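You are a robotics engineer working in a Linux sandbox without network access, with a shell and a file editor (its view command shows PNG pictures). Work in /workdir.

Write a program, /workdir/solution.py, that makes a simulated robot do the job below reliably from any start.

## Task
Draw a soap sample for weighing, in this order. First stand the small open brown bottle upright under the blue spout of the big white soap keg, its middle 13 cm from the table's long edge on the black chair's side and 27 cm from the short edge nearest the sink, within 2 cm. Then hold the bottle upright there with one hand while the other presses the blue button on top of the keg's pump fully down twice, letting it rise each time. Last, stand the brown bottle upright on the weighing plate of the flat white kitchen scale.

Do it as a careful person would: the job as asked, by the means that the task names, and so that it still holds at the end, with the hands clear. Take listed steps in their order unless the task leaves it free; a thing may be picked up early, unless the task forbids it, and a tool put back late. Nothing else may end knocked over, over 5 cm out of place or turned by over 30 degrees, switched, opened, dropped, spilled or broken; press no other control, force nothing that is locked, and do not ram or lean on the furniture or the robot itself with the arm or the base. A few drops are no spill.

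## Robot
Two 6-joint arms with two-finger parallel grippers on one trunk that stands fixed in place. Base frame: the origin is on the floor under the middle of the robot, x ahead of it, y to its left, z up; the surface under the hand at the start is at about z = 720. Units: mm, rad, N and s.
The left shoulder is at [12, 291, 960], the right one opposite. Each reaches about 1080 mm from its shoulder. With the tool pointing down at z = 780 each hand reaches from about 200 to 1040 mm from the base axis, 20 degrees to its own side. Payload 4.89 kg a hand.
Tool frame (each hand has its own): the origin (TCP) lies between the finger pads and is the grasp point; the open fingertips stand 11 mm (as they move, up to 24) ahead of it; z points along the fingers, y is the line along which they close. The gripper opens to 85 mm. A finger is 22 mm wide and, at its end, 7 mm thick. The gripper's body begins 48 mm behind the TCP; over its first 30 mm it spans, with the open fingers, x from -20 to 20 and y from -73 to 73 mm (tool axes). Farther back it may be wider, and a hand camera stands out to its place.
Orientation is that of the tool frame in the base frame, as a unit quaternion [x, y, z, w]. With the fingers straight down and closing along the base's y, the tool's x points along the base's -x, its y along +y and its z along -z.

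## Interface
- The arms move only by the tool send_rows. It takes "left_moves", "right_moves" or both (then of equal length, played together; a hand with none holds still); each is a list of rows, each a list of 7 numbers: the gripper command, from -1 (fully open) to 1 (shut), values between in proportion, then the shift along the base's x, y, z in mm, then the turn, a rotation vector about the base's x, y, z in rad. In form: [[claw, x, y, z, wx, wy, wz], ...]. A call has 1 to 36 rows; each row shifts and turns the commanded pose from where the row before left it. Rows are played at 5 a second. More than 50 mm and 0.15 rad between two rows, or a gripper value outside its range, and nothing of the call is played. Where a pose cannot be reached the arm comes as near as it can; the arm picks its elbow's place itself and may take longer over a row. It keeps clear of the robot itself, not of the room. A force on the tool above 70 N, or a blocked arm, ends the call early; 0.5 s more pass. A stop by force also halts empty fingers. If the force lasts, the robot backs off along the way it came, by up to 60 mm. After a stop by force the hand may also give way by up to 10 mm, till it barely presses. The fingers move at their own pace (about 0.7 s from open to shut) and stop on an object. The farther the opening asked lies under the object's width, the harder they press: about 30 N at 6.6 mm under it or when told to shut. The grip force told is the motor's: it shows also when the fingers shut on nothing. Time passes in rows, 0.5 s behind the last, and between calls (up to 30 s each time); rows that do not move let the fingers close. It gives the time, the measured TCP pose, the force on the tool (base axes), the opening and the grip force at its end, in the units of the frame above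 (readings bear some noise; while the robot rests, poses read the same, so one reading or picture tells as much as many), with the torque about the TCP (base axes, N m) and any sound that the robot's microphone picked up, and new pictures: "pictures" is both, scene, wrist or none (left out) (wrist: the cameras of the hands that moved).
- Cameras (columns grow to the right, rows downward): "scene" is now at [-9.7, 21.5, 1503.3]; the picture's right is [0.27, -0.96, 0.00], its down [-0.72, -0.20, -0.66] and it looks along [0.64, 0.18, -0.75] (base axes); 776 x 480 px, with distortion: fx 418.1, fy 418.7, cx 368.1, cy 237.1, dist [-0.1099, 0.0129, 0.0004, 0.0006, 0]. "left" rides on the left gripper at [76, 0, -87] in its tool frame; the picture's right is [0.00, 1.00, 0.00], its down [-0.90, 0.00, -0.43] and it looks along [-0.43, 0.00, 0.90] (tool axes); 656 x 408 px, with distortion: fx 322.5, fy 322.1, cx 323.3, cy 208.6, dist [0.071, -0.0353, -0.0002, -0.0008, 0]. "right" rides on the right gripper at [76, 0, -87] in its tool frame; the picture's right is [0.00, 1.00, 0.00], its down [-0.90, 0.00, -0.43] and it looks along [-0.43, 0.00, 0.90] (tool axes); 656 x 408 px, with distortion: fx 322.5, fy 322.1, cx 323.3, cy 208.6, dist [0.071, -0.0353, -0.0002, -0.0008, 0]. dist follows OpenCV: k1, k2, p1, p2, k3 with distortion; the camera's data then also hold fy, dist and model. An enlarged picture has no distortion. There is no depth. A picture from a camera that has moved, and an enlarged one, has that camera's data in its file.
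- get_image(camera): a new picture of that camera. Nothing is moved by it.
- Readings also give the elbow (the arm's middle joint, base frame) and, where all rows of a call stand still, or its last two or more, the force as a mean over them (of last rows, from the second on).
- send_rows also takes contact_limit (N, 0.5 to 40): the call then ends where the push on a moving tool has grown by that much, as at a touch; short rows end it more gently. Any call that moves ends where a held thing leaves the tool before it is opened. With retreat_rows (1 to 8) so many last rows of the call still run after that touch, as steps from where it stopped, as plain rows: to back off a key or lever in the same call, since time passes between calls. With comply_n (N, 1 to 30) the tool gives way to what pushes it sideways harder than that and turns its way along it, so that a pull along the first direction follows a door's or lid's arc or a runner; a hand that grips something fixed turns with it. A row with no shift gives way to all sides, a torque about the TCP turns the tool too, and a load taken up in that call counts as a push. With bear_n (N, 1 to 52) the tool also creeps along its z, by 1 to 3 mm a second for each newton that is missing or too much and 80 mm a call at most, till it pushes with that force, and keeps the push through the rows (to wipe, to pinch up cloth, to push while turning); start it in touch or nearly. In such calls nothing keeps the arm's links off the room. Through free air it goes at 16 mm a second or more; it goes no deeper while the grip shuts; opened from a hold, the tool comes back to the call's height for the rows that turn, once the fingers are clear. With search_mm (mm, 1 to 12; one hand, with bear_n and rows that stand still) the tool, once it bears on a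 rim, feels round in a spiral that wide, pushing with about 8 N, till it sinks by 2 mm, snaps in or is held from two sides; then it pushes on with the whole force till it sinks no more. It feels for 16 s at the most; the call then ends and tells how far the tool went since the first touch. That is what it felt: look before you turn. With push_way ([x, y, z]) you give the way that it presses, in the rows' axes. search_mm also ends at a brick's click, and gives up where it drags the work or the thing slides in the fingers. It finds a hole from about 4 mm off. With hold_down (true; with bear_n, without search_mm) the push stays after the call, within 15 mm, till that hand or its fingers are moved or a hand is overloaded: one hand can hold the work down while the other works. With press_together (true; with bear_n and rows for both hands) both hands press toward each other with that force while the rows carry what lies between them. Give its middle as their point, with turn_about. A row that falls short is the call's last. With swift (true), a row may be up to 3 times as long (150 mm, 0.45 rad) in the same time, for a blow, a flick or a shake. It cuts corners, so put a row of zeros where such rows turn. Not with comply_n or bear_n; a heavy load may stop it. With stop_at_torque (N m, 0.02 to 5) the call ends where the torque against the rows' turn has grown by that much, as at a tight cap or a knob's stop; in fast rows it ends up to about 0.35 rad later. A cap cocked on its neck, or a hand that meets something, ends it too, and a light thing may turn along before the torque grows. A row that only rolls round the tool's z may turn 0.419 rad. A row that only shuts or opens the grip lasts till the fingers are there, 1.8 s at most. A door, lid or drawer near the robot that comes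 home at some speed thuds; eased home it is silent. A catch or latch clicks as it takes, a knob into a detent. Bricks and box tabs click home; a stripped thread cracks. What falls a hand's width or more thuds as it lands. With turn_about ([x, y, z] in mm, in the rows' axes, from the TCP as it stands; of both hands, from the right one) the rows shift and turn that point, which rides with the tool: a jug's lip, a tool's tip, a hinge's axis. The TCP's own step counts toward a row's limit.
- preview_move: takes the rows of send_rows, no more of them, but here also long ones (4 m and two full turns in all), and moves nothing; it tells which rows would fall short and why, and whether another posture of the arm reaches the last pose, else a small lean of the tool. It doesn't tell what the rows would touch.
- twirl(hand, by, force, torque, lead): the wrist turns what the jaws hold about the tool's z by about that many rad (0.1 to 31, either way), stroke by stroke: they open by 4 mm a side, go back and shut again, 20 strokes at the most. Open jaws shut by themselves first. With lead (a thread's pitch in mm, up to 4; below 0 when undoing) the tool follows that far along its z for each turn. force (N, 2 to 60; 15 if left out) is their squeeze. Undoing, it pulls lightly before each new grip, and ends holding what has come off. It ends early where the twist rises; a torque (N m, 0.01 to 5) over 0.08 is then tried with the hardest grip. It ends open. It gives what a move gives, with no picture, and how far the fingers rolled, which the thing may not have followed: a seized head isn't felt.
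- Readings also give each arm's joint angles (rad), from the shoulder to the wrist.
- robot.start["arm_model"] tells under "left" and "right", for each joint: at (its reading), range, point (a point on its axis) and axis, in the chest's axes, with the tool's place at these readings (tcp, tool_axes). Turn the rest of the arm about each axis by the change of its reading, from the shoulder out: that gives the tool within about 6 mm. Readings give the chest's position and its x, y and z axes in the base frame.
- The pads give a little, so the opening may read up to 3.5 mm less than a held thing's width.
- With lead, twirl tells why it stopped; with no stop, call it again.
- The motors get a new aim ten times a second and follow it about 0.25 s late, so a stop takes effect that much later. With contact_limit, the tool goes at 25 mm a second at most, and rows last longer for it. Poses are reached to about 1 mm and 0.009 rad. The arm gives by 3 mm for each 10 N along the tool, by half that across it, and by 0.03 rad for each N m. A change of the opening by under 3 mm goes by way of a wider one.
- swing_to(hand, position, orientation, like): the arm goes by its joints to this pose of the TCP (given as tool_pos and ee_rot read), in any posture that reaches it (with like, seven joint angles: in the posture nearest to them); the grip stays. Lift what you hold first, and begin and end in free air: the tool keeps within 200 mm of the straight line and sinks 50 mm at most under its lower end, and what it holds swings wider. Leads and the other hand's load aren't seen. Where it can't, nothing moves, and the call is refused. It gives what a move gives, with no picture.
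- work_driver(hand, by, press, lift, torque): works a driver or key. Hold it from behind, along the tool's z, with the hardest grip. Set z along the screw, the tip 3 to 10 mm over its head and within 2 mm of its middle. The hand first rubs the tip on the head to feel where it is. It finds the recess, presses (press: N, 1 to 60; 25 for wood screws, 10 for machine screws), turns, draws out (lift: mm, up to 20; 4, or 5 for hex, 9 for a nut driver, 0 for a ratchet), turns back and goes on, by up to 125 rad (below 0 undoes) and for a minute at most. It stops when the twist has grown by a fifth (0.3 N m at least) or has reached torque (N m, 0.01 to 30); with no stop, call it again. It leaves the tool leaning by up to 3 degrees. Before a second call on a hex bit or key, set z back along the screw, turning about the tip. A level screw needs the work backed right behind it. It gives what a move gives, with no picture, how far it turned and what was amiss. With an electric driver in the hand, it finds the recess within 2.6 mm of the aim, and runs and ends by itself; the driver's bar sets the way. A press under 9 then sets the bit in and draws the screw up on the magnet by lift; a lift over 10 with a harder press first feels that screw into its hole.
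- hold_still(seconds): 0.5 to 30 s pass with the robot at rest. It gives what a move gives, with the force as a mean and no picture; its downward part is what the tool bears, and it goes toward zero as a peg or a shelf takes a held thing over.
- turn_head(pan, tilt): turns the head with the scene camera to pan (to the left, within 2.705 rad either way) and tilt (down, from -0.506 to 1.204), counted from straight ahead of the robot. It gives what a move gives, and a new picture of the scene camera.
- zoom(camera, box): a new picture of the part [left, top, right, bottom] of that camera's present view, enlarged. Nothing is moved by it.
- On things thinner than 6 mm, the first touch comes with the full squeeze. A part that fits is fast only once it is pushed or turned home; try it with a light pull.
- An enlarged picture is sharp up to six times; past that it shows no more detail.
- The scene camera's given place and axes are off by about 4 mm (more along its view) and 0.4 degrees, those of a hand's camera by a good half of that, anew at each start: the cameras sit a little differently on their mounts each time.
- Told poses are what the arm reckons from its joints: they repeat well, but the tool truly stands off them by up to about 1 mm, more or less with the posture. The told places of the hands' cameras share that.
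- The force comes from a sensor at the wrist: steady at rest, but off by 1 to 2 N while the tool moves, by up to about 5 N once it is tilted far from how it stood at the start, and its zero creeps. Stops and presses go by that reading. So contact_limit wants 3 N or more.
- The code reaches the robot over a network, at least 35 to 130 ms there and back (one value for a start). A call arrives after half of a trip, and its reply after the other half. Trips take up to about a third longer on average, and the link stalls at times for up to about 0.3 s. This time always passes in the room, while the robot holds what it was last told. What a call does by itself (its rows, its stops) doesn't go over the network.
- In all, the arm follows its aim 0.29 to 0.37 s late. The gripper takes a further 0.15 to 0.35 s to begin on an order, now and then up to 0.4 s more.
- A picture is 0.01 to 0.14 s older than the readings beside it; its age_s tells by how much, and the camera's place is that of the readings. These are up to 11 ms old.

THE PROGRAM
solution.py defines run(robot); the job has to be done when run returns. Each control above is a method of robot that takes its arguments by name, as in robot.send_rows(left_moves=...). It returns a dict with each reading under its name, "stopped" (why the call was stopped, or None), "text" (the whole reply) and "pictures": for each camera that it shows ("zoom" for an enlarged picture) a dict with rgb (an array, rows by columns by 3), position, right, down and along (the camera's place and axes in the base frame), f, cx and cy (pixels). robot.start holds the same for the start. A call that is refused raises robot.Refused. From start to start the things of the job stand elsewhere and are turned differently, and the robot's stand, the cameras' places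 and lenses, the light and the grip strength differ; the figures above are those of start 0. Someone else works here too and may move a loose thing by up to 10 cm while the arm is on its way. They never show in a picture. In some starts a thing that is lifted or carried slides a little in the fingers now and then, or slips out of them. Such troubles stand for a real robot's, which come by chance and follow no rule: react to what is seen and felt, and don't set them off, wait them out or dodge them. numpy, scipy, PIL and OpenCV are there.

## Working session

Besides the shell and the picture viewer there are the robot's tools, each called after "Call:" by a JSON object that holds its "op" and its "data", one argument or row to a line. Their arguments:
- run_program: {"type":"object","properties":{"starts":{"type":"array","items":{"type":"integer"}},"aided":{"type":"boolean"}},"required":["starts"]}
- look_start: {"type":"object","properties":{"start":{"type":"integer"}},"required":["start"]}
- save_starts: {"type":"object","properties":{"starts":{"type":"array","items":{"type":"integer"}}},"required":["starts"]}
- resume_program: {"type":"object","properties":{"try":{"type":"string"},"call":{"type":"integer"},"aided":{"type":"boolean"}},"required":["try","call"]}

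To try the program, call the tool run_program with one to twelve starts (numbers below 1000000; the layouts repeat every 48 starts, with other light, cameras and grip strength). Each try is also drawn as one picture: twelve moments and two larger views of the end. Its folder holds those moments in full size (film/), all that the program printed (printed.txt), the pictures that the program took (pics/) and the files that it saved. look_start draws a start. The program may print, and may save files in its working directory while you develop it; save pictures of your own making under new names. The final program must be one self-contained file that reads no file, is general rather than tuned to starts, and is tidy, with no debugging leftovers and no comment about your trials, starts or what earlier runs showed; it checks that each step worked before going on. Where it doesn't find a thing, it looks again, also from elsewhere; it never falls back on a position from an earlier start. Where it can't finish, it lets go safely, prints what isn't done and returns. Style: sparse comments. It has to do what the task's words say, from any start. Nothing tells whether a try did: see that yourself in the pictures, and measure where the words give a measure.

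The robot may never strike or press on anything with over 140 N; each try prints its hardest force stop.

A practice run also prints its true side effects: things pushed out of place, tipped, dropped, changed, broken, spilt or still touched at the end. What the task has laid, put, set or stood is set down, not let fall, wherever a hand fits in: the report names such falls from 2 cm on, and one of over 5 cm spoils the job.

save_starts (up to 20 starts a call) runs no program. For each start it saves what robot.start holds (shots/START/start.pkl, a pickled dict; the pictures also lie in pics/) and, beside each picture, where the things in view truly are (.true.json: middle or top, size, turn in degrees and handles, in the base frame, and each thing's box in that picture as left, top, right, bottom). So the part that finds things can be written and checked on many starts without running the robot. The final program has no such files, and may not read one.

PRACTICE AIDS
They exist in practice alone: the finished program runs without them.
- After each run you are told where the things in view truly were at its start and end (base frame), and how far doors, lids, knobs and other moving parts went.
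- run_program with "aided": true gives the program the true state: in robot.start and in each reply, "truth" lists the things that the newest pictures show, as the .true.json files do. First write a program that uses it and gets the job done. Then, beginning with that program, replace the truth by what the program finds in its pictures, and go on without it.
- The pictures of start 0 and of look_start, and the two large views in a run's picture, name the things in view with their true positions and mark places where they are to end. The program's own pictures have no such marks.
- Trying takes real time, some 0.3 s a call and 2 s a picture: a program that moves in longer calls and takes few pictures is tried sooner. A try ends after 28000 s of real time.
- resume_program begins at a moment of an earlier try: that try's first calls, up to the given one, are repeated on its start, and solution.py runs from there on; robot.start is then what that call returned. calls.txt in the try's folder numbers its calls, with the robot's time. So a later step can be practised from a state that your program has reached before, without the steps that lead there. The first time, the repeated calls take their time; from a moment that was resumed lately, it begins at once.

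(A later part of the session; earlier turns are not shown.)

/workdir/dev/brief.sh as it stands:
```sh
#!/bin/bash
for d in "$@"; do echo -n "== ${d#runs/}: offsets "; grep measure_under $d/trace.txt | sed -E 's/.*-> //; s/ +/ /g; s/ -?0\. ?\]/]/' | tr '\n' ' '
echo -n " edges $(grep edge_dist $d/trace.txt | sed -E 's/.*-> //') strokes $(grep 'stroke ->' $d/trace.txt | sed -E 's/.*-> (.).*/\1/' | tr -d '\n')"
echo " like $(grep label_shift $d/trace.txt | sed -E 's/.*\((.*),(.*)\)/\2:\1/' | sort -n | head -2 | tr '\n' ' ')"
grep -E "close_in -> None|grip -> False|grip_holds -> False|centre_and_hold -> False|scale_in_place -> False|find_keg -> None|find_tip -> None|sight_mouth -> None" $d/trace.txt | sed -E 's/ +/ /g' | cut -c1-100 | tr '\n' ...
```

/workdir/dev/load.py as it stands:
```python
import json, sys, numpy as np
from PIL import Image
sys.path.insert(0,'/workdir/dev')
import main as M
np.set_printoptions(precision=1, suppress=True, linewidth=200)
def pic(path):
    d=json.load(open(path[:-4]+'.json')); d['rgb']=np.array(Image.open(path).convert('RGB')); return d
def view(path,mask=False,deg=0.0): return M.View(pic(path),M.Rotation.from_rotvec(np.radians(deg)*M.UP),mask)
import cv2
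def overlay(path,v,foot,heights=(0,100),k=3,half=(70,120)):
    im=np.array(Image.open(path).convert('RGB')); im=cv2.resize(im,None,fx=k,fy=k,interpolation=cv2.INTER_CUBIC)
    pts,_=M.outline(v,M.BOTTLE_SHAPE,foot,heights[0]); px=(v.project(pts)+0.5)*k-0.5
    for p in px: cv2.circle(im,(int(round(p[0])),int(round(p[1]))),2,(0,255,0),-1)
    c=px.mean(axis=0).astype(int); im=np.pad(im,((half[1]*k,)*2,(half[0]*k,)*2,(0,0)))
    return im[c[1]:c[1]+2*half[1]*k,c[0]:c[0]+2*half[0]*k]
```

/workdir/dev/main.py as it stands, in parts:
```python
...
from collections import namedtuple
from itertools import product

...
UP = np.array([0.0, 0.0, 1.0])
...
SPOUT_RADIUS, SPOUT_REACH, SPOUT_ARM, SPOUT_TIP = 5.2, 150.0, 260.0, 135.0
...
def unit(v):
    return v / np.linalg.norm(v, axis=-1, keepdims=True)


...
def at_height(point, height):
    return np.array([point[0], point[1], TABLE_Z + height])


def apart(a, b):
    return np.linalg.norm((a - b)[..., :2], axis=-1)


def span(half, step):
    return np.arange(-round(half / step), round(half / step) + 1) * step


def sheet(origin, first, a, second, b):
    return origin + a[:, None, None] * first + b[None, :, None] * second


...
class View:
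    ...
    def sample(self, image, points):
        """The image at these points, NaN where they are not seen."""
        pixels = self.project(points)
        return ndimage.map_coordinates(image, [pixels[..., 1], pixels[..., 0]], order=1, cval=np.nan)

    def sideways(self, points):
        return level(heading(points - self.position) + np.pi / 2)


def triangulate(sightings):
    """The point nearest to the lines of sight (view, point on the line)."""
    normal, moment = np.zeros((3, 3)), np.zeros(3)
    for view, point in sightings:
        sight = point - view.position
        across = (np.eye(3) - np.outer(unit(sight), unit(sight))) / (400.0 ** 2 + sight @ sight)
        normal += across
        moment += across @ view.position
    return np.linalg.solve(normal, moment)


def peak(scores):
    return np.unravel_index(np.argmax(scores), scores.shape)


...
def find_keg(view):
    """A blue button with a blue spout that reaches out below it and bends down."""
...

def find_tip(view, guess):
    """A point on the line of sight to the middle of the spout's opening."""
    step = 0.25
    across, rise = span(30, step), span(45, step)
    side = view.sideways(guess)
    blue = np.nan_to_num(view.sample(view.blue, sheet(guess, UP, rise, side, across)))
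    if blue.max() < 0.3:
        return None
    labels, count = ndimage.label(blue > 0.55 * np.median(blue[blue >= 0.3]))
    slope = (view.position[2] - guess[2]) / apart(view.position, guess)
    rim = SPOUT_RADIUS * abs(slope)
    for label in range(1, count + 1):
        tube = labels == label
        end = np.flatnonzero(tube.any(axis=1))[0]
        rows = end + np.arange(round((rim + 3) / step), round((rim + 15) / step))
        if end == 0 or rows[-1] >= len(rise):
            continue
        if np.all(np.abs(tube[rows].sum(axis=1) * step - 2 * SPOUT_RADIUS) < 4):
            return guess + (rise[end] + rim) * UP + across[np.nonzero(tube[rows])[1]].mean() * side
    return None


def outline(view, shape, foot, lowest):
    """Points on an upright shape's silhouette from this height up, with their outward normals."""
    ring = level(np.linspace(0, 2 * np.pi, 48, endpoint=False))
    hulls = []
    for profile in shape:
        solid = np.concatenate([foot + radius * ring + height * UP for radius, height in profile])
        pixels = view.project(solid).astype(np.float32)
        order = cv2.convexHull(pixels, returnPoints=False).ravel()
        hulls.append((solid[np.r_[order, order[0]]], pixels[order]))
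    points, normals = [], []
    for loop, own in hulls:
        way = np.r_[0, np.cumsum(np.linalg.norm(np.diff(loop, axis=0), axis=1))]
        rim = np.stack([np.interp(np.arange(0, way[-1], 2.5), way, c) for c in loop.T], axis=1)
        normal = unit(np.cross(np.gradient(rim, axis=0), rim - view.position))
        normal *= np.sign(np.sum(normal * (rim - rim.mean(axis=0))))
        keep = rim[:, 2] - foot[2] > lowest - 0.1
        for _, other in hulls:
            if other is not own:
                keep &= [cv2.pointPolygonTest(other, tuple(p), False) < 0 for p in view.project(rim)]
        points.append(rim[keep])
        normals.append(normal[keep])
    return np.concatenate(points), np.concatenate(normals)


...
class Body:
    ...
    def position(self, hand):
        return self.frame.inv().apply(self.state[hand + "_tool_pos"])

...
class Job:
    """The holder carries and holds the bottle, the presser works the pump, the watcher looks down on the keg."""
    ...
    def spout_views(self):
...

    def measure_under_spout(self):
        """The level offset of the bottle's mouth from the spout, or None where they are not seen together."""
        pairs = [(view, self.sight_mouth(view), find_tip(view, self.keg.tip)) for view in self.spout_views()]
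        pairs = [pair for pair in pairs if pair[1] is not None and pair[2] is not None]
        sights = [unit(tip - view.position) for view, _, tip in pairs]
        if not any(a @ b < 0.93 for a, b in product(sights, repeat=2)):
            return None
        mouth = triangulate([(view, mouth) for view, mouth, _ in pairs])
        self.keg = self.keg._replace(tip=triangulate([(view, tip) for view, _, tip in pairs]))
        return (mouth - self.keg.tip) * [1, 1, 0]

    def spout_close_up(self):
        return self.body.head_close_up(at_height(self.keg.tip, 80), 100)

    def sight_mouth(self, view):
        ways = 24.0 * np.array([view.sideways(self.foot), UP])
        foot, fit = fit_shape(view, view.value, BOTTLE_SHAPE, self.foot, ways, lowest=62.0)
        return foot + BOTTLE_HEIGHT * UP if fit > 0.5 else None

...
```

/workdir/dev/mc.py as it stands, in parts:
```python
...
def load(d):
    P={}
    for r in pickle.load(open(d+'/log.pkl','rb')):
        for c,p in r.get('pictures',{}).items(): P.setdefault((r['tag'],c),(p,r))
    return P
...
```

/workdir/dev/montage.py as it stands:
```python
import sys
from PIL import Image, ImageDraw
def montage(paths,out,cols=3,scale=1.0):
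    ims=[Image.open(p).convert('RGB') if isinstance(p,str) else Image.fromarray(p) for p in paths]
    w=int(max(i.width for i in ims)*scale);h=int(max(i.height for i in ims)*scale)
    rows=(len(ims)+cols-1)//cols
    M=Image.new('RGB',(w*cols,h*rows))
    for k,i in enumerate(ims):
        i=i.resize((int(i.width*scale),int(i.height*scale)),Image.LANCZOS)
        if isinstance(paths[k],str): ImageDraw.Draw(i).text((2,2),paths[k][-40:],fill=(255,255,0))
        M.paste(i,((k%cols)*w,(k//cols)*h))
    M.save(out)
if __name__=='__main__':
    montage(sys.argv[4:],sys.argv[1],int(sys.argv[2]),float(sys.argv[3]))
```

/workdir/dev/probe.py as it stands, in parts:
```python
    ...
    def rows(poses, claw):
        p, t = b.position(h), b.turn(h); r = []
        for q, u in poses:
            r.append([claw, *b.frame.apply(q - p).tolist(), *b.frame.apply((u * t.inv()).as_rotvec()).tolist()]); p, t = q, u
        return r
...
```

Call:
{"op": "run_program", "data": {
  "starts": [22,29]
}}

```text
start 22: the program ran to its end; ended at 618 s after 375 calls; force stops 0; side effects: none; picture: runs/029_start22/film.png
truly, at the start (base frame, mm): brown bottle middle [508.0, -346.0, 770.0], turned -29.0 degrees; filling spot top [608.0, -622.0, 720.0], turned 135.0 degrees; soap pump middle [502.0, -728.0, 1040.0], slid to -0.0 (shut 0.0, open 40.0); kitchen scale pan top [646.0, -306.0, 738.0], turned -135.0 degrees; bottle cap middle [318.0, -502.0, 817.0], turned 135.0 degrees
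truly, at the end (base frame, mm): brown bottle middle [642.0, -308.0, 788.0], turned -112.0 degrees; filling spot top [608.0, -622.0, 720.0], turned 135.0 degrees; soap pump middle [494.0, -723.0, 1040.0], slid to -0.0 (shut 0.0, open 40.0); kitchen scale pan top [646.0, -306.0, 738.0], turned -135.0 degrees; kitchen scale tare button middle [533.0, -272.0, 739.0], slid to -0.0 (shut 0.0, open 2.0); kitchen scale middle [633.0, -293.0, 729.0], turned -135.0 degrees; small bottle middle [688.0, -107.0, 772.0], turned 15.0 degrees; small bottle middle [746.0, -162.0, 772.0], turned 55.0 degrees; bottle cap middle [318.0, -502.0, 817.0], turned 135.0 degrees
truly, parts that move: soap pump slides from 0 (shut) to 40 (open) mm: -0 at the start, -0 to 40 on the way, -0 at the end; kitchen scale tare button slides from 0 (shut) to 2 (open) mm: -0 at the start, -0 to -0 on the way, -0 at the end
The sample is drawn and stands on the scale.

start 29: the program ran to its end; ended at 311 s after 192 calls; force stops 0; side effects: none; picture: runs/029_start29/film.png
truly, at the start (base frame, mm): brown bottle middle [502.0, 450.0, 770.0], turned -14.0 degrees; filling spot top [657.0, 644.0, 720.0], turned -135.0 degrees; soap pump middle [764.0, 538.0, 1040.0], slid to -0.0 (shut 0.0, open 40.0); kitchen scale pan top [341.0, 681.0, 738.0], turned -45.0 degrees
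truly, at the end (base frame, mm): brown bottle middle [341.0, 680.0, 788.0], turned 19.0 degrees; soap pump middle [767.0, 539.0, 1040.0], slid to -0.0 (shut 0.0, open 40.0); kitchen scale tare button middle [307.0, 569.0, 739.0], slid to -0.0 (shut 0.0, open 2.0); kitchen scale middle [329.0, 668.0, 729.0], turned -45.0 degrees; small bottle middle [143.0, 723.0, 772.0], turned 105.0 degrees; small bottle middle [197.0, 781.0, 772.0], turned 145.0 degrees
truly, parts that move: soap pump slides from 0 (shut) to 40 (open) mm: -0 at the start, -0 to 40 on the way, -0 at the end; kitchen scale tare button slides from 0 (shut) to 2 (open) mm: -0 at the start, -0 to -0 on the way, -0 at the end
The sample is drawn and stands on the scale.
```

```bash
cd /workdir; dev/brief.sh runs/029_start*; for s in 22 29; do grep -n "measure_under\|present_keg\|move_keg\|refine_keg\|slide_keg" runs/029_start$s/trace.txt | sed -E 's/ scale.*//' | cut -c1-200 | head -50; done
```

```text
== 029_start22: offsets [-2.7 -4.1] [ 2. -6.1] [ 5.9 7.8] [ -3.7 -12.6] [ 4.3 13.4] [ -3.8 -12.8] [ 0.9 -0.6]  edges [132. 268.] strokes TT like 0.85:0.00 0.87:0.00 
     4.7 find_keg -> None;215.7 sight_mouth -> None;243.4 find_tip -> None;243.4 sight_mouth -> None;271.3 sight_mouth -> None;298.6 find_tip -> None;298.6 sight_mouth -> None;326.2 sight_mouth -> None;336.5 sight_mouth -> None;
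== 029_start29: offsets [ 1. -2.9] [-0.8 -1.1] [-0.8 -1.]  edges [130. 270.] strokes TT like 0.91:0.00 0.93:0.00 
     138.2 sight_mouth -> None;148.7 sight_mouth -> None;
10:10.7  refine_keg -> None keg([ 870.1 -171.1 1046. ],[868.1 -21.1 855. ])
131:79.1    measure_under_spout -> [-2.7 -4.1 -0. ]
135:84.5     refine_keg -> None keg([ 870.3 -170.6 1046. ],[868.3 -20.7 855. ])
154:124.9     slide_keg -> None
160:135.6     refine_keg -> None keg([ 724.9    7.1 1046. ],[874.7  -0.7 855. ])
168:154.2     slide_keg -> None
174:165.3     refine_keg -> None keg([ 721.3    9.4 1046. ],[870.  -10.2 855. ])
181:181.7     slide_keg -> None
187:192.3     refine_keg -> None keg([ 720.5    1.2 1046. ],[869.5 -16.4 855. ])
188:192.3    move_keg -> None
204:206.9    measure_under_spout -> [ 2.  -6.1 -0. ]
205:206.9   present_keg -> None
219:215.7    measure_under_spout -> [ 5.9  7.8 -0. ]
255:243.4    measure_under_spout -> [ -3.7 -12.6  -0. ]
291:271.3    measure_under_spout -> [ 4.3 13.4 -0. ]
327:298.6    measure_under_spout -> [ -3.8 -12.8  -0. ]
363:326.2    measure_under_spout -> [ 0.9 -0.6 -0. ]
413:392.2    refine_keg -> None keg([ 719.9    1.1 1046. ],[869.1 -14.6 855. ])
432:433.6    slide_keg -> None
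438:443.6    refine_keg -> None keg([ 868.1 -187.8 1046. ],[903.1 -41.9 855. ])
447:463.8    slide_keg -> None
453:473.2    refine_keg -> None keg([ 871.8 -176.3 1046. ],[895.3 -28.1 855. ])
462:492.0    slide_keg -> None
468:502.3    refine_keg -> None keg([ 871.4 -174.8 1046. ],[891.  -26.1 855. ])
476:519.6    slide_keg -> None
482:530.1    refine_keg -> None keg([ 872.6 -173.3 1046. ],[882.4 -23.6 855. ])
489:545.1    slide_keg -> None
495:555.0    refine_keg -> None keg([ 860.7 -173.  1046. ],[872.5 -23.5 855. ])
496:555.0   move_keg -> None
9:9.6  refine_keg -> None keg([ 922.6 -162.2 1046. ],[920.6 -12.2 855. ])
91:62.8    measure_under_spout -> [ 1.  -2.9 -0. ]
95:68.3     refine_keg -> None keg([ 922.7 -162.4 1046. ],[920.7 -12.4 855. ])
112:104.8     slide_keg -> None
118:114.8     refine_keg -> None keg([ 772.7  -38.  1046. ],[920.6 -12.6 855. ])
119:114.8    move_keg -> None
135:129.3    measure_under_spout -> [-0.8 -1.1 -0. ]
136:129.3   present_keg -> None
150:138.2    measure_under_spout -> [-0.8 -1.  -0. ]
198:203.0    refine_keg -> None keg([ 772.7  -38.  1046. ],[920.8 -14.5 855. ])
215:239.5    slide_keg -> None
221:249.1    refine_keg -> None keg([ 926.8 -163.3 1046. ],[928.7 -13.3 855. ])
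222:249.1   move_keg -> None
```

View /workdir/runs/029_start22/film.png

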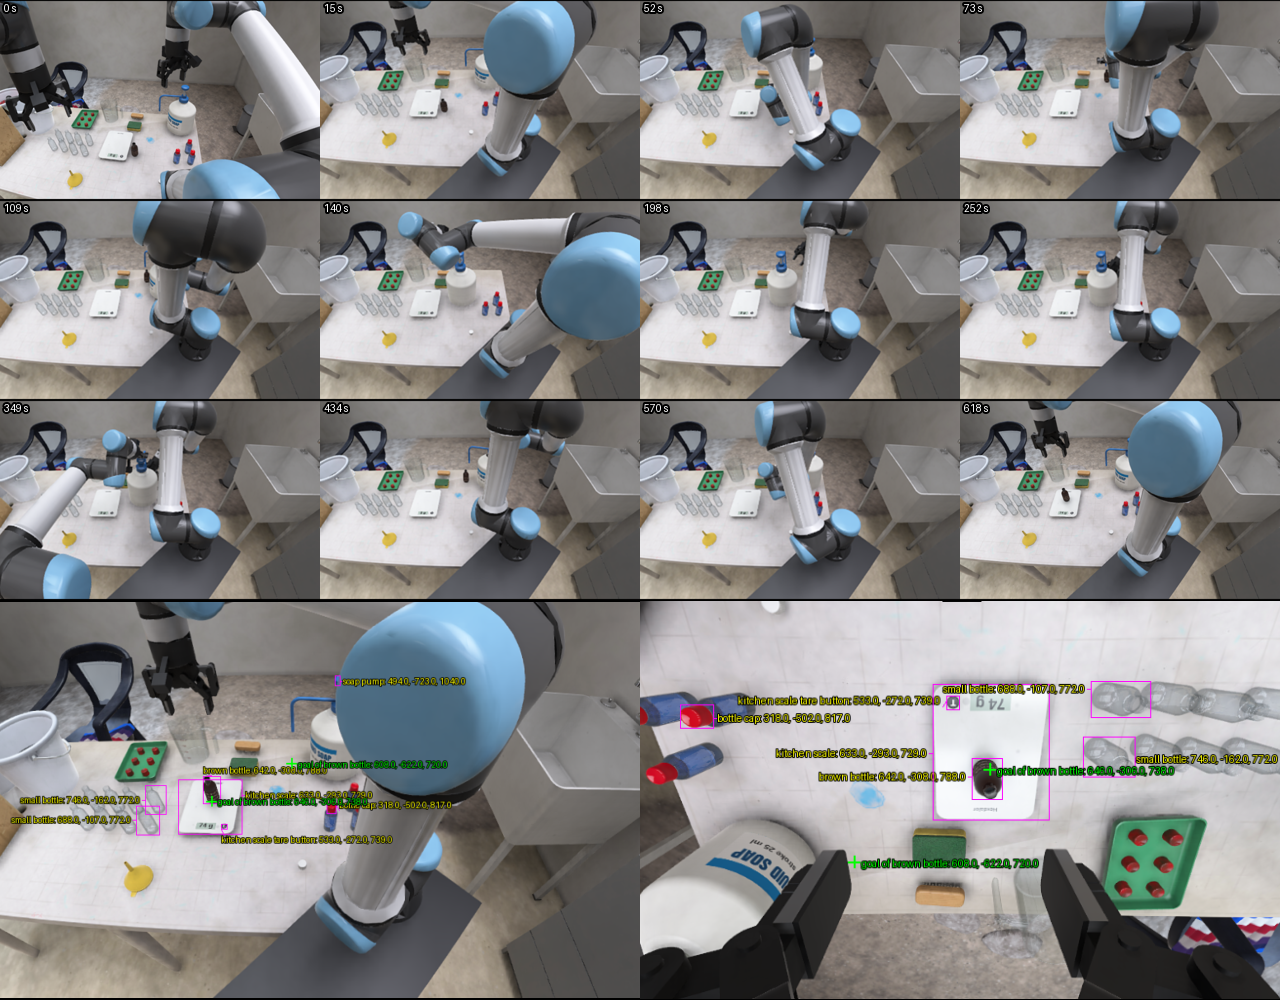

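```bash
cd /workdir; sed -n 190,365p runs/029_start22/trace.txt | grep "sight_mouth\|find_tip\|measure" | cut -c1-120; python3 - <<'E'
import glob,json,numpy as np,sys
sys.path.insert(0,'dev')
from load import *
for f in sorted(glob.glob('runs/029_start22/pics/*_right.png')):
    d=json.load(open(f[:-4]+'.json'))
    p=M.Rotation.from_rotvec(np.radians(45)*M.UP).apply(d['position'])
    if 850<p[2]<990 and p[0]>780 and p[1]<-100: print(f,p)
E
```

```text
206.9     sight_mouth -> [872.  -22.1 819.5]
206.9     find_tip -> [869.7 -16.5 856.7]
206.9     sight_mouth -> [871.7 -22.  820. ]
206.9     find_tip -> [869.7 -16.5 856.5]
206.9     sight_mouth -> [871.8 -18.3 820.2]
206.9     find_tip -> [871.4 -15.  857. ]
206.9     sight_mouth -> [871.8 -18.3 820.8]
206.9     find_tip -> [871.2 -15.2 856.8]
206.9    measure_under_spout -> [ 2.  -6.1 -0. ]
215.7     sight_mouth -> [872.2 -22.  819.5]
215.7     find_tip -> [870.5 -14.3 855.4]
215.7     sight_mouth -> [872. -22. 820.]
215.7     find_tip -> [870.4 -14.2 855.7]
215.7     sight_mouth -> [871.8 -18.3 820.2]
215.7     find_tip -> [850.6 -27.5 856.7]
215.7     sight_mouth -> [871.6 -18.4 821. ]
215.7     find_tip -> [870.4 -14.3 856.7]
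215.7    measure_under_spout -> [ 5.9  7.8 -0. ]
215.7    sight_mouth -> None
243.4     sight_mouth -> [866.1 -29.5 819.8]
243.4     find_tip -> [865.4 -27.9 862.7]
243.4     sight_mouth -> [866.1 -29.5 820.2]
243.4     find_tip -> None
243.4     sight_mouth -> [866.5 -25.6 820.8]
243.4     find_tip -> [875.7 -22.3 859.5]
243.4     sight_mouth -> [866.6 -25.5 820.8]
243.4     find_tip -> [875.7 -22.3 857. ]
243.4    measure_under_spout -> [ -3.7 -12.6  -0. ]
243.4    sight_mouth -> None
271.3     sight_mouth -> [870.4 -16.  820. ]
271.3     find_tip -> [870.1 -14.4 855.8]
271.3     sight_mouth -> [870.4 -16.  820.2]
271.3     find_tip -> [870.6 -14.6 855.9]
271.3     sight_mouth -> [870.7 -12.4 820.5]
271.3     find_tip -> [851.5 -27.8 857.1]
271.3     sight_mouth -> [870.5 -12.5 821.3]
271.3     find_tip -> [870.9 -14.6 856.9]
271.3    measure_under_spout -> [ 4.3 13.4 -0. ]
271.3    sight_mouth -> None
298.6     sight_mouth -> [866.3 -29.3 819.5]
298.6     find_tip -> [865.7 -27.2 862.3]
298.6     sight_mouth -> [865.8 -29.1 820. ]
298.6     find_tip -> None
298.6     sight_mouth -> [866.2 -25.2 820.8]
298.6     find_tip -> [875.4 -21.7 859.3]
298.6     sight_mouth -> [866.2 -25.2 820.8]
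298.6     find_tip -> [875.4 -21.7 857.3]
298.6    measure_under_spout -> [ -3.8 -12.8  -0. ]
298.6    sight_mouth -> None
326.2     sight_mouth -> [871.  -16.4 819.8]
326.2     find_tip -> [870.4 -14.5 855.4]
326.2     sight_mouth -> [870.5 -16.2 820.2]
326.2     find_tip -> [870.2 -14.5 855.9]
326.2     sight_mouth -> [870.6 -12.6 820.7]
326.2     find_tip -> [871.2 -14.5 857.5]
326.2     sight_mouth -> [870.6 -12.6 820.8]
326.2     find_tip -> [871.1 -14.6 856.7]
326.2    measure_under_spout -> [ 0.9 -0.6 -0. ]
326.2    sight_mouth -> None
runs/029_start22/pics/143_right.png [ 808.2 -214.   967. ]
runs/029_start22/pics/145_right.png [ 809.5 -214.4  927.5]
runs/029_start22/pics/147_right.png [ 989.9 -184.3  907.6]
runs/029_start22/pics/149_right.png [ 989.  -184.1  866.6]
runs/029_start22/pics/152_right.png [ 812.7 -215.6  966.8]
runs/029_start22/pics/154_right.png [ 812.6 -215.4  927.3]
runs/029_start22/pics/156_right.png [ 988.9 -183.6  907.3]
runs/029_start22/pics/158_right.png [ 989.  -184.1  866.5]
runs/029_start22/pics/175_right.png [ 788.  -216.   966.7]
runs/029_start22/pics/177_right.png [ 788.1 -216.   927.4]
runs/029_start22/pics/179_right.png [ 983.7 -190.5  907.6]
runs/029_start22/pics/181_right.png [ 984.9 -190.7  867.3]
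runs/029_start22/pics/198_right.png [ 810.3 -209.2  966.9]
runs/029_start22/pics/200_right.png [ 810.1 -208.2  927.1]
runs/029_start22/pics/202_right.png [ 988.  -178.3  907.2]
runs/029_start22/pics/204_right.png [ 988.  -177.5  867.2]
runs/029_start22/pics/220_right.png [ 788.9 -216.6  967.3]
runs/029_start22/pics/222_right.png [ 788.2 -216.4  927.2]
runs/029_start22/pics/225_right.png [ 983.6 -190.5  906.9]
runs/029_start22/pics/227_right.png [ 984.2 -190.1  867. ]
runs/029_start22/pics/243_right.png [ 811.3 -208.7  968.1]
runs/029_start22/pics/245_right.png [ 811.1 -209.7  927.3]
runs/029_start22/pics/247_right.png [ 987.8 -176.9  907.8]
runs/029_start22/pics/249_right.png [ 988.1 -178.   866.1]
```

```bash
cd /workdir; python3 dev/montage.py dev/m1.png 2 1 runs/029_start22/pics/{152,154,156,158}_right.png
```

```text
(no output)
```

View /workdir/dev/m1.png

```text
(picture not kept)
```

```bash
cd /workdir; cp dev/main.py dev/main_v4a.py; python3 - <<'E'
s=open('dev/main.py').read()
def rep(a,b,n=1):
    global s
    assert s.count(a)==n,(a,s.count(a))
    s=s.replace(a,b)
a=s.index('def find_tip('); b=s.index('def outline(')
s=s[:a]+'''def find_tip(view, guess):
    """A point on the line of sight to the middle of the spout's opening, the lower end of a long blue tube."""
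    step = 0.25
    across, rise = span(40, step), span(60, step) + 15
    side = view.sideways(guess)
    blue = np.nan_to_num(view.sample(view.blue, sheet(guess, UP, rise, side, across)))
    bar = np.sign(SPOUT_RADIUS - np.abs(span(2 * SPOUT_RADIUS, step))) * step ** 2 / (2 * SPOUT_RADIUS)
    lengths = ndimage.convolve1d((blue > 0.3).sum(axis=0, dtype=float), bar) * (np.abs(across) < 30)
    column = np.argmax(lengths)
    if lengths[column] < 20:
        return None
    tube = blue > 0.55 * np.median(blue[blue[:, column] > 0.3, column])
    tube &= np.abs(across - across[column]) < 2 * SPOUT_RADIUS
    stretches = ndimage.find_objects(ndimage.label(tube[:, column])[0])
    end = max((rows for rows, in stretches), key=lambda rows: rows.stop - rows.start).start
    rim = SPOUT_RADIUS * abs(view.position[2] - guess[2]) / apart(view.position, guess)
    tube = tube[end + round((rim + 3) / step):end + round((rim + 15) / step)]
    slim = np.logical_and.accumulate(np.abs(tube.sum(axis=1) * step - 2 * SPOUT_RADIUS) < 3)
    if end == 0 or slim.sum() * step < 4:
        return None
    return guess + (rise[end] + rim) * UP + across[np.nonzero(tube[slim])[1]].mean() * side


'''+s[b:]
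a=s.index('def triangulate('); b=s.index('def peak(')
s=s[:a]+'''def triangulate(views, points):
    """The place nearest to the lines of sight through these points, and the step from it to each line."""
    sights = np.array(points) - [view.position for view in views]
    across = np.eye(3) - np.einsum("vi,vj->vij", unit(sights), unit(sights))
    weighted = across / (400.0 ** 2 + np.sum(sights ** 2, axis=1))[:, None, None]
    place = np.linalg.solve(weighted.sum(axis=0), np.einsum("vij,vj->i", weighted, points))
    return place, np.einsum("vij,vj->vi", across, points - place)


'''+s[b:]
rep('from itertools import product','from itertools import combinations, product')
a=s.index('    def measure_under_spout('); b=s.index('    def spout_close_up(')
s=s[:a]+'''    def measure_under_spout(self):
        """The level offset of the bottle's mouth from the spout, or None unless views from two sides agree on it."""
        seen = [(view, self.sight_mouth(view), find_tip(view, self.keg.tip)) for view in self.spout_views()]
        seen = [(view, mouth, tip) for view, mouth, tip in seen if mouth is not None and tip is not None]
        for chosen in (some for count in range(len(seen), 1, -1) for some in combinations(seen, count)):
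            views, mouths, tips = zip(*chosen)
            sights = unit(self.keg.tip - [view.position for view in views])
            (mouth, mouth_misses), (tip, tip_misses) = triangulate(views, mouths), triangulate(views, tips)
            if np.min(sights @ sights.T) < 0.9 and np.abs(mouth_misses - tip_misses).max() < 2.5:
                self.keg = self.keg._replace(tip=tip)
                return (mouth - tip) * [1, 1, 0]
        return None

'''+s[b:]
open('dev/main.py','w').write(s)
E
head -60 runs/016_start30/calls.txt | cut -c1-110; ls runs/016_start30 runs/016_start30/pics | grep -v json | tr '\n' ' '; ls runs/*/trace.txt | wc -l
```

```text
1 2.3 s send_rows
2 3.6 s turn_head
3 7.5 s send_rows
4 8.7 s send_rows
5 8.8 s get_image
6 10.1 s send_rows
7 10.3 s get_image
8 10.4 s get_image
9 15.5 s send_rows
10 15.7 s get_image
11 17.5 s send_rows
12 17.6 s get_image
13 22.0 s send_rows
14 22.1 s get_image
15 25.8 s send_rows
16 28.4 s send_rows
17 28.5 s get_image
18 30.0 s send_rows
19 30.2 s get_image
20 32.0 s send_rows
21 32.2 s get_image
22 34.0 s send_rows
23 34.1 s get_image
24 35.9 s send_rows
25 36.1 s get_image
26 38.0 s send_rows
27 38.2 s get_image
28 41.6 s send_rows
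29 43.4 s send_rows
30 45.7 s send_rows
31 46.9 s send_rows
32 47.0 s get_image
33 47.2 s get_image
34 47.4 s zoom
35 47.6 s zoom
36 51.6 s send_rows
37 51.8 s get_image
38 55.5 s send_rows
39 57.5 s send_rows
40 57.6 s get_image
41 57.8 s zoom
42 58.0 s get_image
43 60.4 s send_rows
44 60.5 s get_image
45 63.1 s send_rows
46 67.5 s send_rows
47 69.0 s send_rows
48 70.4 s send_rows
49 73.7 s send_rows
50 73.9 s get_image
51 75.5 s send_rows
52 75.6 s get_image
53 78.9 s send_rows
54 83.2 s send_rows
55 84.6 s send_rows
56 86.0 s send_rows
57 89.3 s send_rows
58 90.9 s send_rows
59 91.0 s get_image
60 92.9 s send_rows
runs/016_start30: calls.txt film film.png pics printed.txt solution.py  runs/016_start30/pics: 000_left.png 000_right.png 000_scene.png 002_scene.png 006_right.png 008_left.png 009_right.png 012_left.png 014_left.png 017_left.png 021_left.png 023_left.png 025_left.png 028_left.png 030_left.png 032_left.png 039_left.png 040_right.png 041_zoom.png 042_zoom.png 044_left.png 048_left.png 049_zoom.png 050_left.png 052_right.png 060_left.png 063_right.png 072_right.png 078_left.png 079_right.png 083_left.png 085_left.png 088_left.png 091_left.png 094_left.png 096_left.png 098_left.png 099_right.png 102_left.png 103_right.png 105_left.png 106_right.png 108_left.png 109_right.png 112_left.png 113_right.png 115_left.png 116_right.png 118_left.png 119_right.png 122_left.png 123_right.png 125_left.png 132_left.png 133_right.png 42
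```

```bash
cd /workdir; cat > dev/test_tip.py <<'E'
import glob,os,sys
sys.path.insert(0,'/workdir/dev')
from load import *
import main_v4a as O
from multiprocessing import Pool
def one(a):
    files,deg,tip=a
    vs=[view(f,mask=(i==0 or len(files)==4),deg=deg) for i,f in enumerate(files)]
    if tip is None:
        k=M.find_keg(vs[1])
        if not k: return f"{files[0]} no keg"
        tip=k.tip
    class J: foot=M.at_height(tip,0)
    ms=[M.Job.sight_mouth(J,v) for v in vs]
    new=[M.find_tip(v,tip) for v in vs]; old=[O.find_tip(v,tip) for v in vs]
    out=files[0][5:-4].replace('pics/','')+' d'+' '.join('N' if n is None else 'o' if o is None else '%.1f'%np.linalg.norm(n-o) for n,o in zip(new,old))
    rng=np.random.default_rng(0); fails=[0]*len(vs); worst=0
    for _ in range(6):
        g=tip+np.r_[rng.uniform(-10,10,2),rng.uniform(-4,4)]
        for i,v in enumerate(vs):
            t=M.find_tip(v,g)
            if t is None: fails[i]+=1
            elif new[i] is not None: worst=max(worst,np.linalg.norm(np.cross(M.unit(t-v.position),new[i]-v.position)))
    out+=f' fails{fails} worst {worst:.1f}'
    ok=[i for i in range(len(vs)) if ms[i] is not None and new[i] is not None]
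    if len(ok)>1:
        V=[vs[i] for i in ok]
        (m,mm),(t,tm)=M.triangulate(V,[ms[i] for i in ok]),M.triangulate(V,[new[i] for i in ok])
        s=M.unit(tip-[v.position for v in V])
        out+=f' off{(m-t)} res {np.abs(mm-tm).max():.1f} cos {np.sort((s@s.T)[np.triu_indices(len(V),1)]).round(2).tolist()}'
    return out
jobs=[]
for z in sorted(glob.glob('runs/*/pics/*_zoom.png')):
    d,n=os.path.dirname(z),int(os.path.basename(z)[:3])
    f=[f'{d}/{n-2:03d}_left.png',f'{d}/{n-1:03d}_right.png',z]
    if all(map(os.path.exists,f)) and int(z[5:8])>=9 and not (jobs and os.path.dirname(jobs[-1][0][0])==d): jobs.append((f,0,None))
for ns in ((143,145,147,149),(152,154,156,158),(175,177,179,181),(198,200,202,204)):
    jobs.append(([f'runs/029_start22/pics/{n}_right.png' for n in ns],-45,np.array([870.5,-14.5,856])))
jobs.append(([f'runs/027_start29/pics/{n}_left.png' for n in (101,105,103,108)],45,np.array([919,-18.5,856])))
with Pool(6) as p: print('\n'.join(p.map(one,jobs)))
E
python3 dev/test_tip.py
```

```text
009_start11/041_left d0.0 0.5 0.0 fails[0, 0, 0] worst 0.3 off[ -0.1  -2.1 -36.4] res 1.0 cos [0.24, 0.6, 0.9]
009_start12/046_left d0.3 N 0.0 fails[0, 1, 0] worst 0.2 off[  2.4  -1.7 -36.6] res 0.6 cos [0.63]
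009_start13/046_left d0.0 0.5 0.0 fails[0, 0, 0] worst 0.4 off[ -0.3  -0.  -36. ] res 0.9 cos [0.23, 0.63, 0.88]
009_start15/044_left d0.0 N 0.0 fails[0, 6, 0] worst 0.3 off[  0.1   2.5 -34.3] res 0.4 cos [0.61]
009_start17/050_left d0.0 1.0 0.0 fails[0, 0, 0] worst 0.3 off[  5.3   2.  -36.2] res 1.2 cos [0.23, 0.63, 0.88]
009_start18/041_left d0.2 0.5 0.0 fails[0, 0, 0] worst 0.4 off[  2.6   1.3 -36.3] res 1.3 cos [0.23, 0.61, 0.89]
009_start4/041_left d0.1 0.5 0.0 fails[0, 0, 0] worst 0.2 off[  4.3  -4.2 -37.1] res 1.3 cos [0.23, 0.68, 0.86]
009_start5/046_left d0.0 0.5 0.0 fails[0, 0, 0] worst 0.3 off[  1.    0.7 -35.9] res 1.6 cos [0.23, 0.64, 0.88]
009_start6/087_left d0.0 0.8 0.0 fails[0, 0, 0] worst 0.2 off[ -8.2   6.6 -35.2] res 1.7 cos [0.23, 0.67, 0.87]
009_start7/036_left d0.3 0.5 0.0 fails[0, 0, 0] worst 0.4 off[  2.3  -3.4 -36.9] res 1.0 cos [0.24, 0.65, 0.87]
009_start8/041_left d0.0 0.5 0.0 fails[0, 0, 0] worst 0.3 off[  1.1   0.1 -35.9] res 1.4 cos [0.23, 0.59, 0.9]
009_start9/034_left d0.0 0.5 0.0 fails[0, 0, 0] worst 0.2 off[ -5.3   5.4 -35.7] res 1.4 cos [0.23, 0.68, 0.86]
010_start147/039_left d0.0 0.8 0.0 fails[0, 0, 0] worst 0.3 off[ -1.8   1.5 -36.1] res 1.2 cos [0.24, 0.64, 0.89]
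010_start19/056_left d0.0 0.8 0.0 fails[0, 3, 0] worst 0.3 off[  0.9  -0.1 -36.5] res 1.5 cos [0.23, 0.64, 0.87]
010_start202/053_left d0.1 N 0.0 fails[0, 6, 0] worst 0.2 off[ -0.3   3.3 -36.8] res 0.9 cos [0.6]
010_start254/037_left d0.3 0.5 0.0 fails[0, 0, 0] worst 0.2 off[  0.7  -3.2 -36.5] res 1.1 cos [0.22, 0.63, 0.88]
010_start303/044_left d0.0 0.5 0.0 fails[0, 0, 0] worst 0.2 off[ -0.7   0.6 -36.1] res 1.2 cos [0.23, 0.62, 0.88]
010_start353/051_left d0.0 0.5 0.0 fails[0, 0, 0] worst 0.3 off[ -2.    0.4 -35.4] res 1.1 cos [0.23, 0.63, 0.88]
010_start54/072_left d0.0 0.8 0.0 fails[0, 3, 0] worst 0.2 off[ -4.6   5.2 -35.8] res 1.6 cos [0.22, 0.65, 0.87]
010_start96/032_left d0.0 0.5 0.0 fails[0, 0, 0] worst 0.2 off[ -2.    1.  -35.7] res 1.2 cos [0.24, 0.66, 0.88]
011_start59/050_left d0.3 0.8 0.0 fails[0, 0, 0] worst 0.4 off[ -4.5   4.  -36.1] res 1.4 cos [0.23, 0.6, 0.9]
011_start63/048_left d0.0 0.3 0.0 fails[0, 0, 0] worst 0.3 off[ -1.2  -0.5 -36.6] res 1.1 cos [0.24, 0.62, 0.88]
012_start107/052_left d0.0 0.8 0.0 fails[0, 0, 0] worst 0.3 off[ -2.1  -2.  -36.4] res 1.4 cos [0.23, 0.59, 0.9]
012_start114/055_left d0.0 0.8 0.0 fails[0, 0, 0] worst 0.3 off[ -5.2   2.1 -35.5] res 1.6 cos [0.23, 0.6, 0.89]
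013_start20/053_left d0.0 0.5 0.0 fails[0, 0, 0] worst 0.3 off[ -5.    2.3 -35.5] res 1.2 cos [0.23, 0.65, 0.87]
013_start21/043_left d0.0 N 0.0 fails[0, 1, 0] worst 0.2 off[ -0.9  -4.2 -37.1] res 0.5 cos [0.64]
013_start23/055_left d0.0 1.0 0.0 fails[0, 3, 0] worst 0.4 off[ -2.9   1.5 -35.8] res 1.7 cos [0.23, 0.63, 0.89]
013_start24/041_left d0.0 N 0.0 fails[0, 6, 0] worst 0.2 off[ -0.5   0.4 -35.6] res 0.4 cos [0.62]
013_start25/051_left d0.0 0.5 0.0 fails[0, 0, 0] worst 0.3 off[ -9.1   2.2 -35.2] res 1.3 cos [0.23, 0.64, 0.88]
013_start26/045_left d0.0 0.5 0.0 fails[0, 0, 0] worst 0.3 off[ -2.3   2.9 -35.6] res 1.0 cos [0.23, 0.6, 0.89]
013_start27/039_left d0.0 N 0.0 fails[0, 4, 0] worst 0.2 off[ -2.2   7.  -35.9] res 0.5 cos [0.65]
013_start28/056_left d0.0 0.3 0.0 fails[0, 0, 0] worst 0.3 off[ -4.7   1.8 -35.5] res 1.1 cos [0.24, 0.66, 0.88]
016_start30/039_left d0.0 0.8 0.0 fails[0, 0, 0] worst 0.3 off[ -0.5   1.3 -35.6] res 1.5 cos [0.23, 0.63, 0.88]
016_start31/034_left d0.0 N 0.0 fails[0, 6, 0] worst 0.2 off[  6.   -3.5 -35.5] res 0.7 cos [0.65]
016_start32/062_left d0.0 N 0.0 fails[0, 4, 0] worst 0.3 off[  1.4  -0.4 -37.7] res 0.9 cos [0.63]
016_start33/041_left d0.0 0.5 0.0 fails[0, 0, 0] worst 0.3 off[ -5.3   1.7 -35.6] res 1.1 cos [0.24, 0.64, 0.88]
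016_start34/048_left d0.3 0.8 0.0 fails[0, 0, 0] worst 0.4 off[ -1.4  -0.6 -36.8] res 1.2 cos [0.22, 0.67, 0.86]
016_start35/041_left d0.0 1.0 0.0 fails[0, 1, 0] worst 0.3 off[ -2.5  -2.5 -36.1] res 1.6 cos [0.23, 0.64, 0.87]
016_start36/044_left d0.0 0.8 0.0 fails[0, 0, 0] worst 0.3 off[ -0.4  -0.2 -36.3] res 1.3 cos [0.22, 0.63, 0.87]
016_start37/048_left d0.0 0.5 0.0 fails[0, 1, 0] worst 0.3 off[  0.8  -0.9 -36.6] res 1.3 cos [0.22, 0.62, 0.88]
029_start22/143_right d0.0 0.0 0.0 0.3 fails[0, 0, 0, 0] worst 0.3 off[  2.1  -6.2 -36.1] res 0.8 cos [0.56, 0.6, 0.64, 0.64, 0.98, 0.99]
029_start22/152_right d0.0 0.1 0.0 0.2 fails[0, 0, 0, 0] worst 0.3 off[  2.1  -6.5 -36.1] res 0.6 cos [0.58, 0.61, 0.65, 0.66, 0.98, 0.99]
029_start22/175_right d0.0 o 26.9 0.0 fails[0, 3, 0, 0] worst 0.3 off[ -3.3 -13.2 -36.2] res 0.7 cos [0.53, 0.56, 0.6, 0.6, 0.98, 0.99]
029_start22/198_right d0.0 0.0 0.1 0.3 fails[0, 0, 0, 0] worst 0.3 off[  0.6   0.2 -36.4] res 0.7 cos [0.55, 0.58, 0.63, 0.63, 0.98, 0.99]
027_start29/101_left d0.0 0.0 o o fails[0, 0, 0, 0] worst 0.3 off[  2.4   4.3 -36.3] res 0.1 cos [0.61, 0.61, 0.62, 0.62, 1.0, 1.0]
```

```bash
cd /workdir; python3 - <<'E'
import sys
sys.path.insert(0,'/workdir/dev')
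from load import *
ims=[]
for f in ['009_start15/pics/045','010_start202/pics/054','013_start24/pics/042','016_start31/pics/035','016_start32/pics/063','016_start33/pics/042']:
    v=view(f'runs/{f}_right.png'); g=M.find_keg(v).tip
    sh=M.sheet(g,M.UP,M.span(60,.25)+15,v.sideways(g),M.span(25,.25))
    rgb=np.nan_to_num(np.stack([v.sample(v.rgb[...,c],sh) for c in range(3)],-1))
    b=np.nan_to_num(v.sample(v.blue,sh))
    ims.append(np.vstack([np.clip(rgb*200,0,255)[::-1],np.repeat(np.clip(b*255,0,255)[::-1,:,None],3,2)]))
    print(f,b[::24,100].round(2).tolist(), ((b>0.3).sum(1)*.25)[::24])
Image.fromarray(np.hstack(ims).astype(np.uint8)).save('dev/m1.png')
E
```

```text
009_start15/pics/045 [-0.12999999523162842, -0.07999999821186066, -0.09000000357627869, -0.11999999731779099, -0.03999999910593033, 0.009999999776482582, 0.15000000596046448, 0.4099999964237213, 0.47999998927116394, 0.47999998927116394, 0.47999998927116394, 0.5, 0.5, 0.5, 0.5, 0.5, 0.5, 0.5099999904632568, 0.5299999713897705, 0.5199999809265137, 0.5299999713897705] [0.  0.  0.  0.  0.  0.  0.  4.5 6.2 6.2 6.8 6.5 6.5 6.5 6.8 6.8 7.  7.2 7.8 7.8 8. ]
010_start202/pics/054 [-0.17000000178813934, -0.12999999523162842, -0.09000000357627869, -0.07999999821186066, -0.09000000357627869, -0.03999999910593033, -0.009999999776482582, 0.09000000357627869, 0.3199999928474426, 0.4000000059604645, 0.4099999964237213, 0.41999998688697815, 0.4300000071525574, 0.4399999976158142, 0.4399999976158142, 0.4399999976158142, 0.44999998807907104, 0.46000000834465027, 0.47999998927116394, 0.47999998927116394, 0.47999998927116394] [0.  0.  0.  0.  0.  0.  0.  0.  3.2 5.5 5.8 6.  6.  6.  6.  6.  6.2 6.5 7.  7.  7.5]
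013_start24/pics/042 [-0.05999999865889549, -0.03999999910593033, -0.05999999865889549, -0.05999999865889549, -0.03999999910593033, 0.0, 0.17000000178813934, 0.4300000071525574, 0.49000000953674316, 0.5, 0.49000000953674316, 0.5, 0.5, 0.5, 0.5099999904632568, 0.5199999809265137, 0.5199999809265137, 0.5299999713897705, 0.5400000214576721, 0.5299999713897705, 0.5299999713897705] [0.  0.  0.  0.  0.  0.  0.  5.8 6.8 6.8 6.8 7.  7.  7.  7.  7.2 7.5 7.5 8.  8.5 8.5]
016_start31/pics/035 [-0.09000000357627869, -0.07000000029802322, -0.07000000029802322, -0.05999999865889549, -0.029999999329447746, 0.0, 0.10999999940395355, 0.36000001430511475, 0.44999998807907104, 0.46000000834465027, 0.46000000834465027, 0.4699999988079071, 0.4699999988079071, 0.47999998927116394, 0.47999998927116394, 0.49000000953674316, 0.49000000953674316, 0.49000000953674316, 0.49000000953674316, 0.4699999988079071, 0.47999998927116394] [0.  0.  0.  0.  0.  0.  0.  4.  6.  6.2 6.2 6.5 6.2 6.5 6.8 6.8 6.8 7.2 7.2 7.2 7.2]
016_start32/pics/063 [-0.09000000357627869, -0.03999999910593033, -0.07000000029802322, -0.07999999821186066, -0.03999999910593033, 0.019999999552965164, 0.23000000417232513, 0.4699999988079071, 0.5199999809265137, 0.5299999713897705, 0.5199999809265137, 0.5299999713897705, 0.5299999713897705, 0.5400000214576721, 0.5400000214576721, 0.5400000214576721, 0.550000011920929, 0.550000011920929, 0.5600000023841858, 0.5600000023841858, 0.5600000023841858] [0.  0.  0.  0.  0.  0.  0.  6.2 7.2 7.5 7.5 7.5 7.5 7.5 7.5 7.8 8.  8.2 8.8 9.  9. ]
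016_start33/pics/042 [-0.10000000149011612, -0.05000000074505806, -0.10999999940395355, -0.03999999910593033, -0.009999999776482582, -0.009999999776482582, 0.10999999940395355, 0.4300000071525574, 0.5199999809265137, 0.5199999809265137, 0.5299999713897705, 0.5299999713897705, 0.5199999809265137, 0.5299999713897705, 0.5299999713897705, 0.5299999713897705, 0.550000011920929, 0.550000011920929, 0.5600000023841858, 0.550000011920929, 0.550000011920929] [0.  0.  0.  0.  0.  0.  0.  6.  8.  8.5 8.5 8.5 8.2 8.5 8.8 8.8 8.8 9.  9.  9.5 9. ]
```

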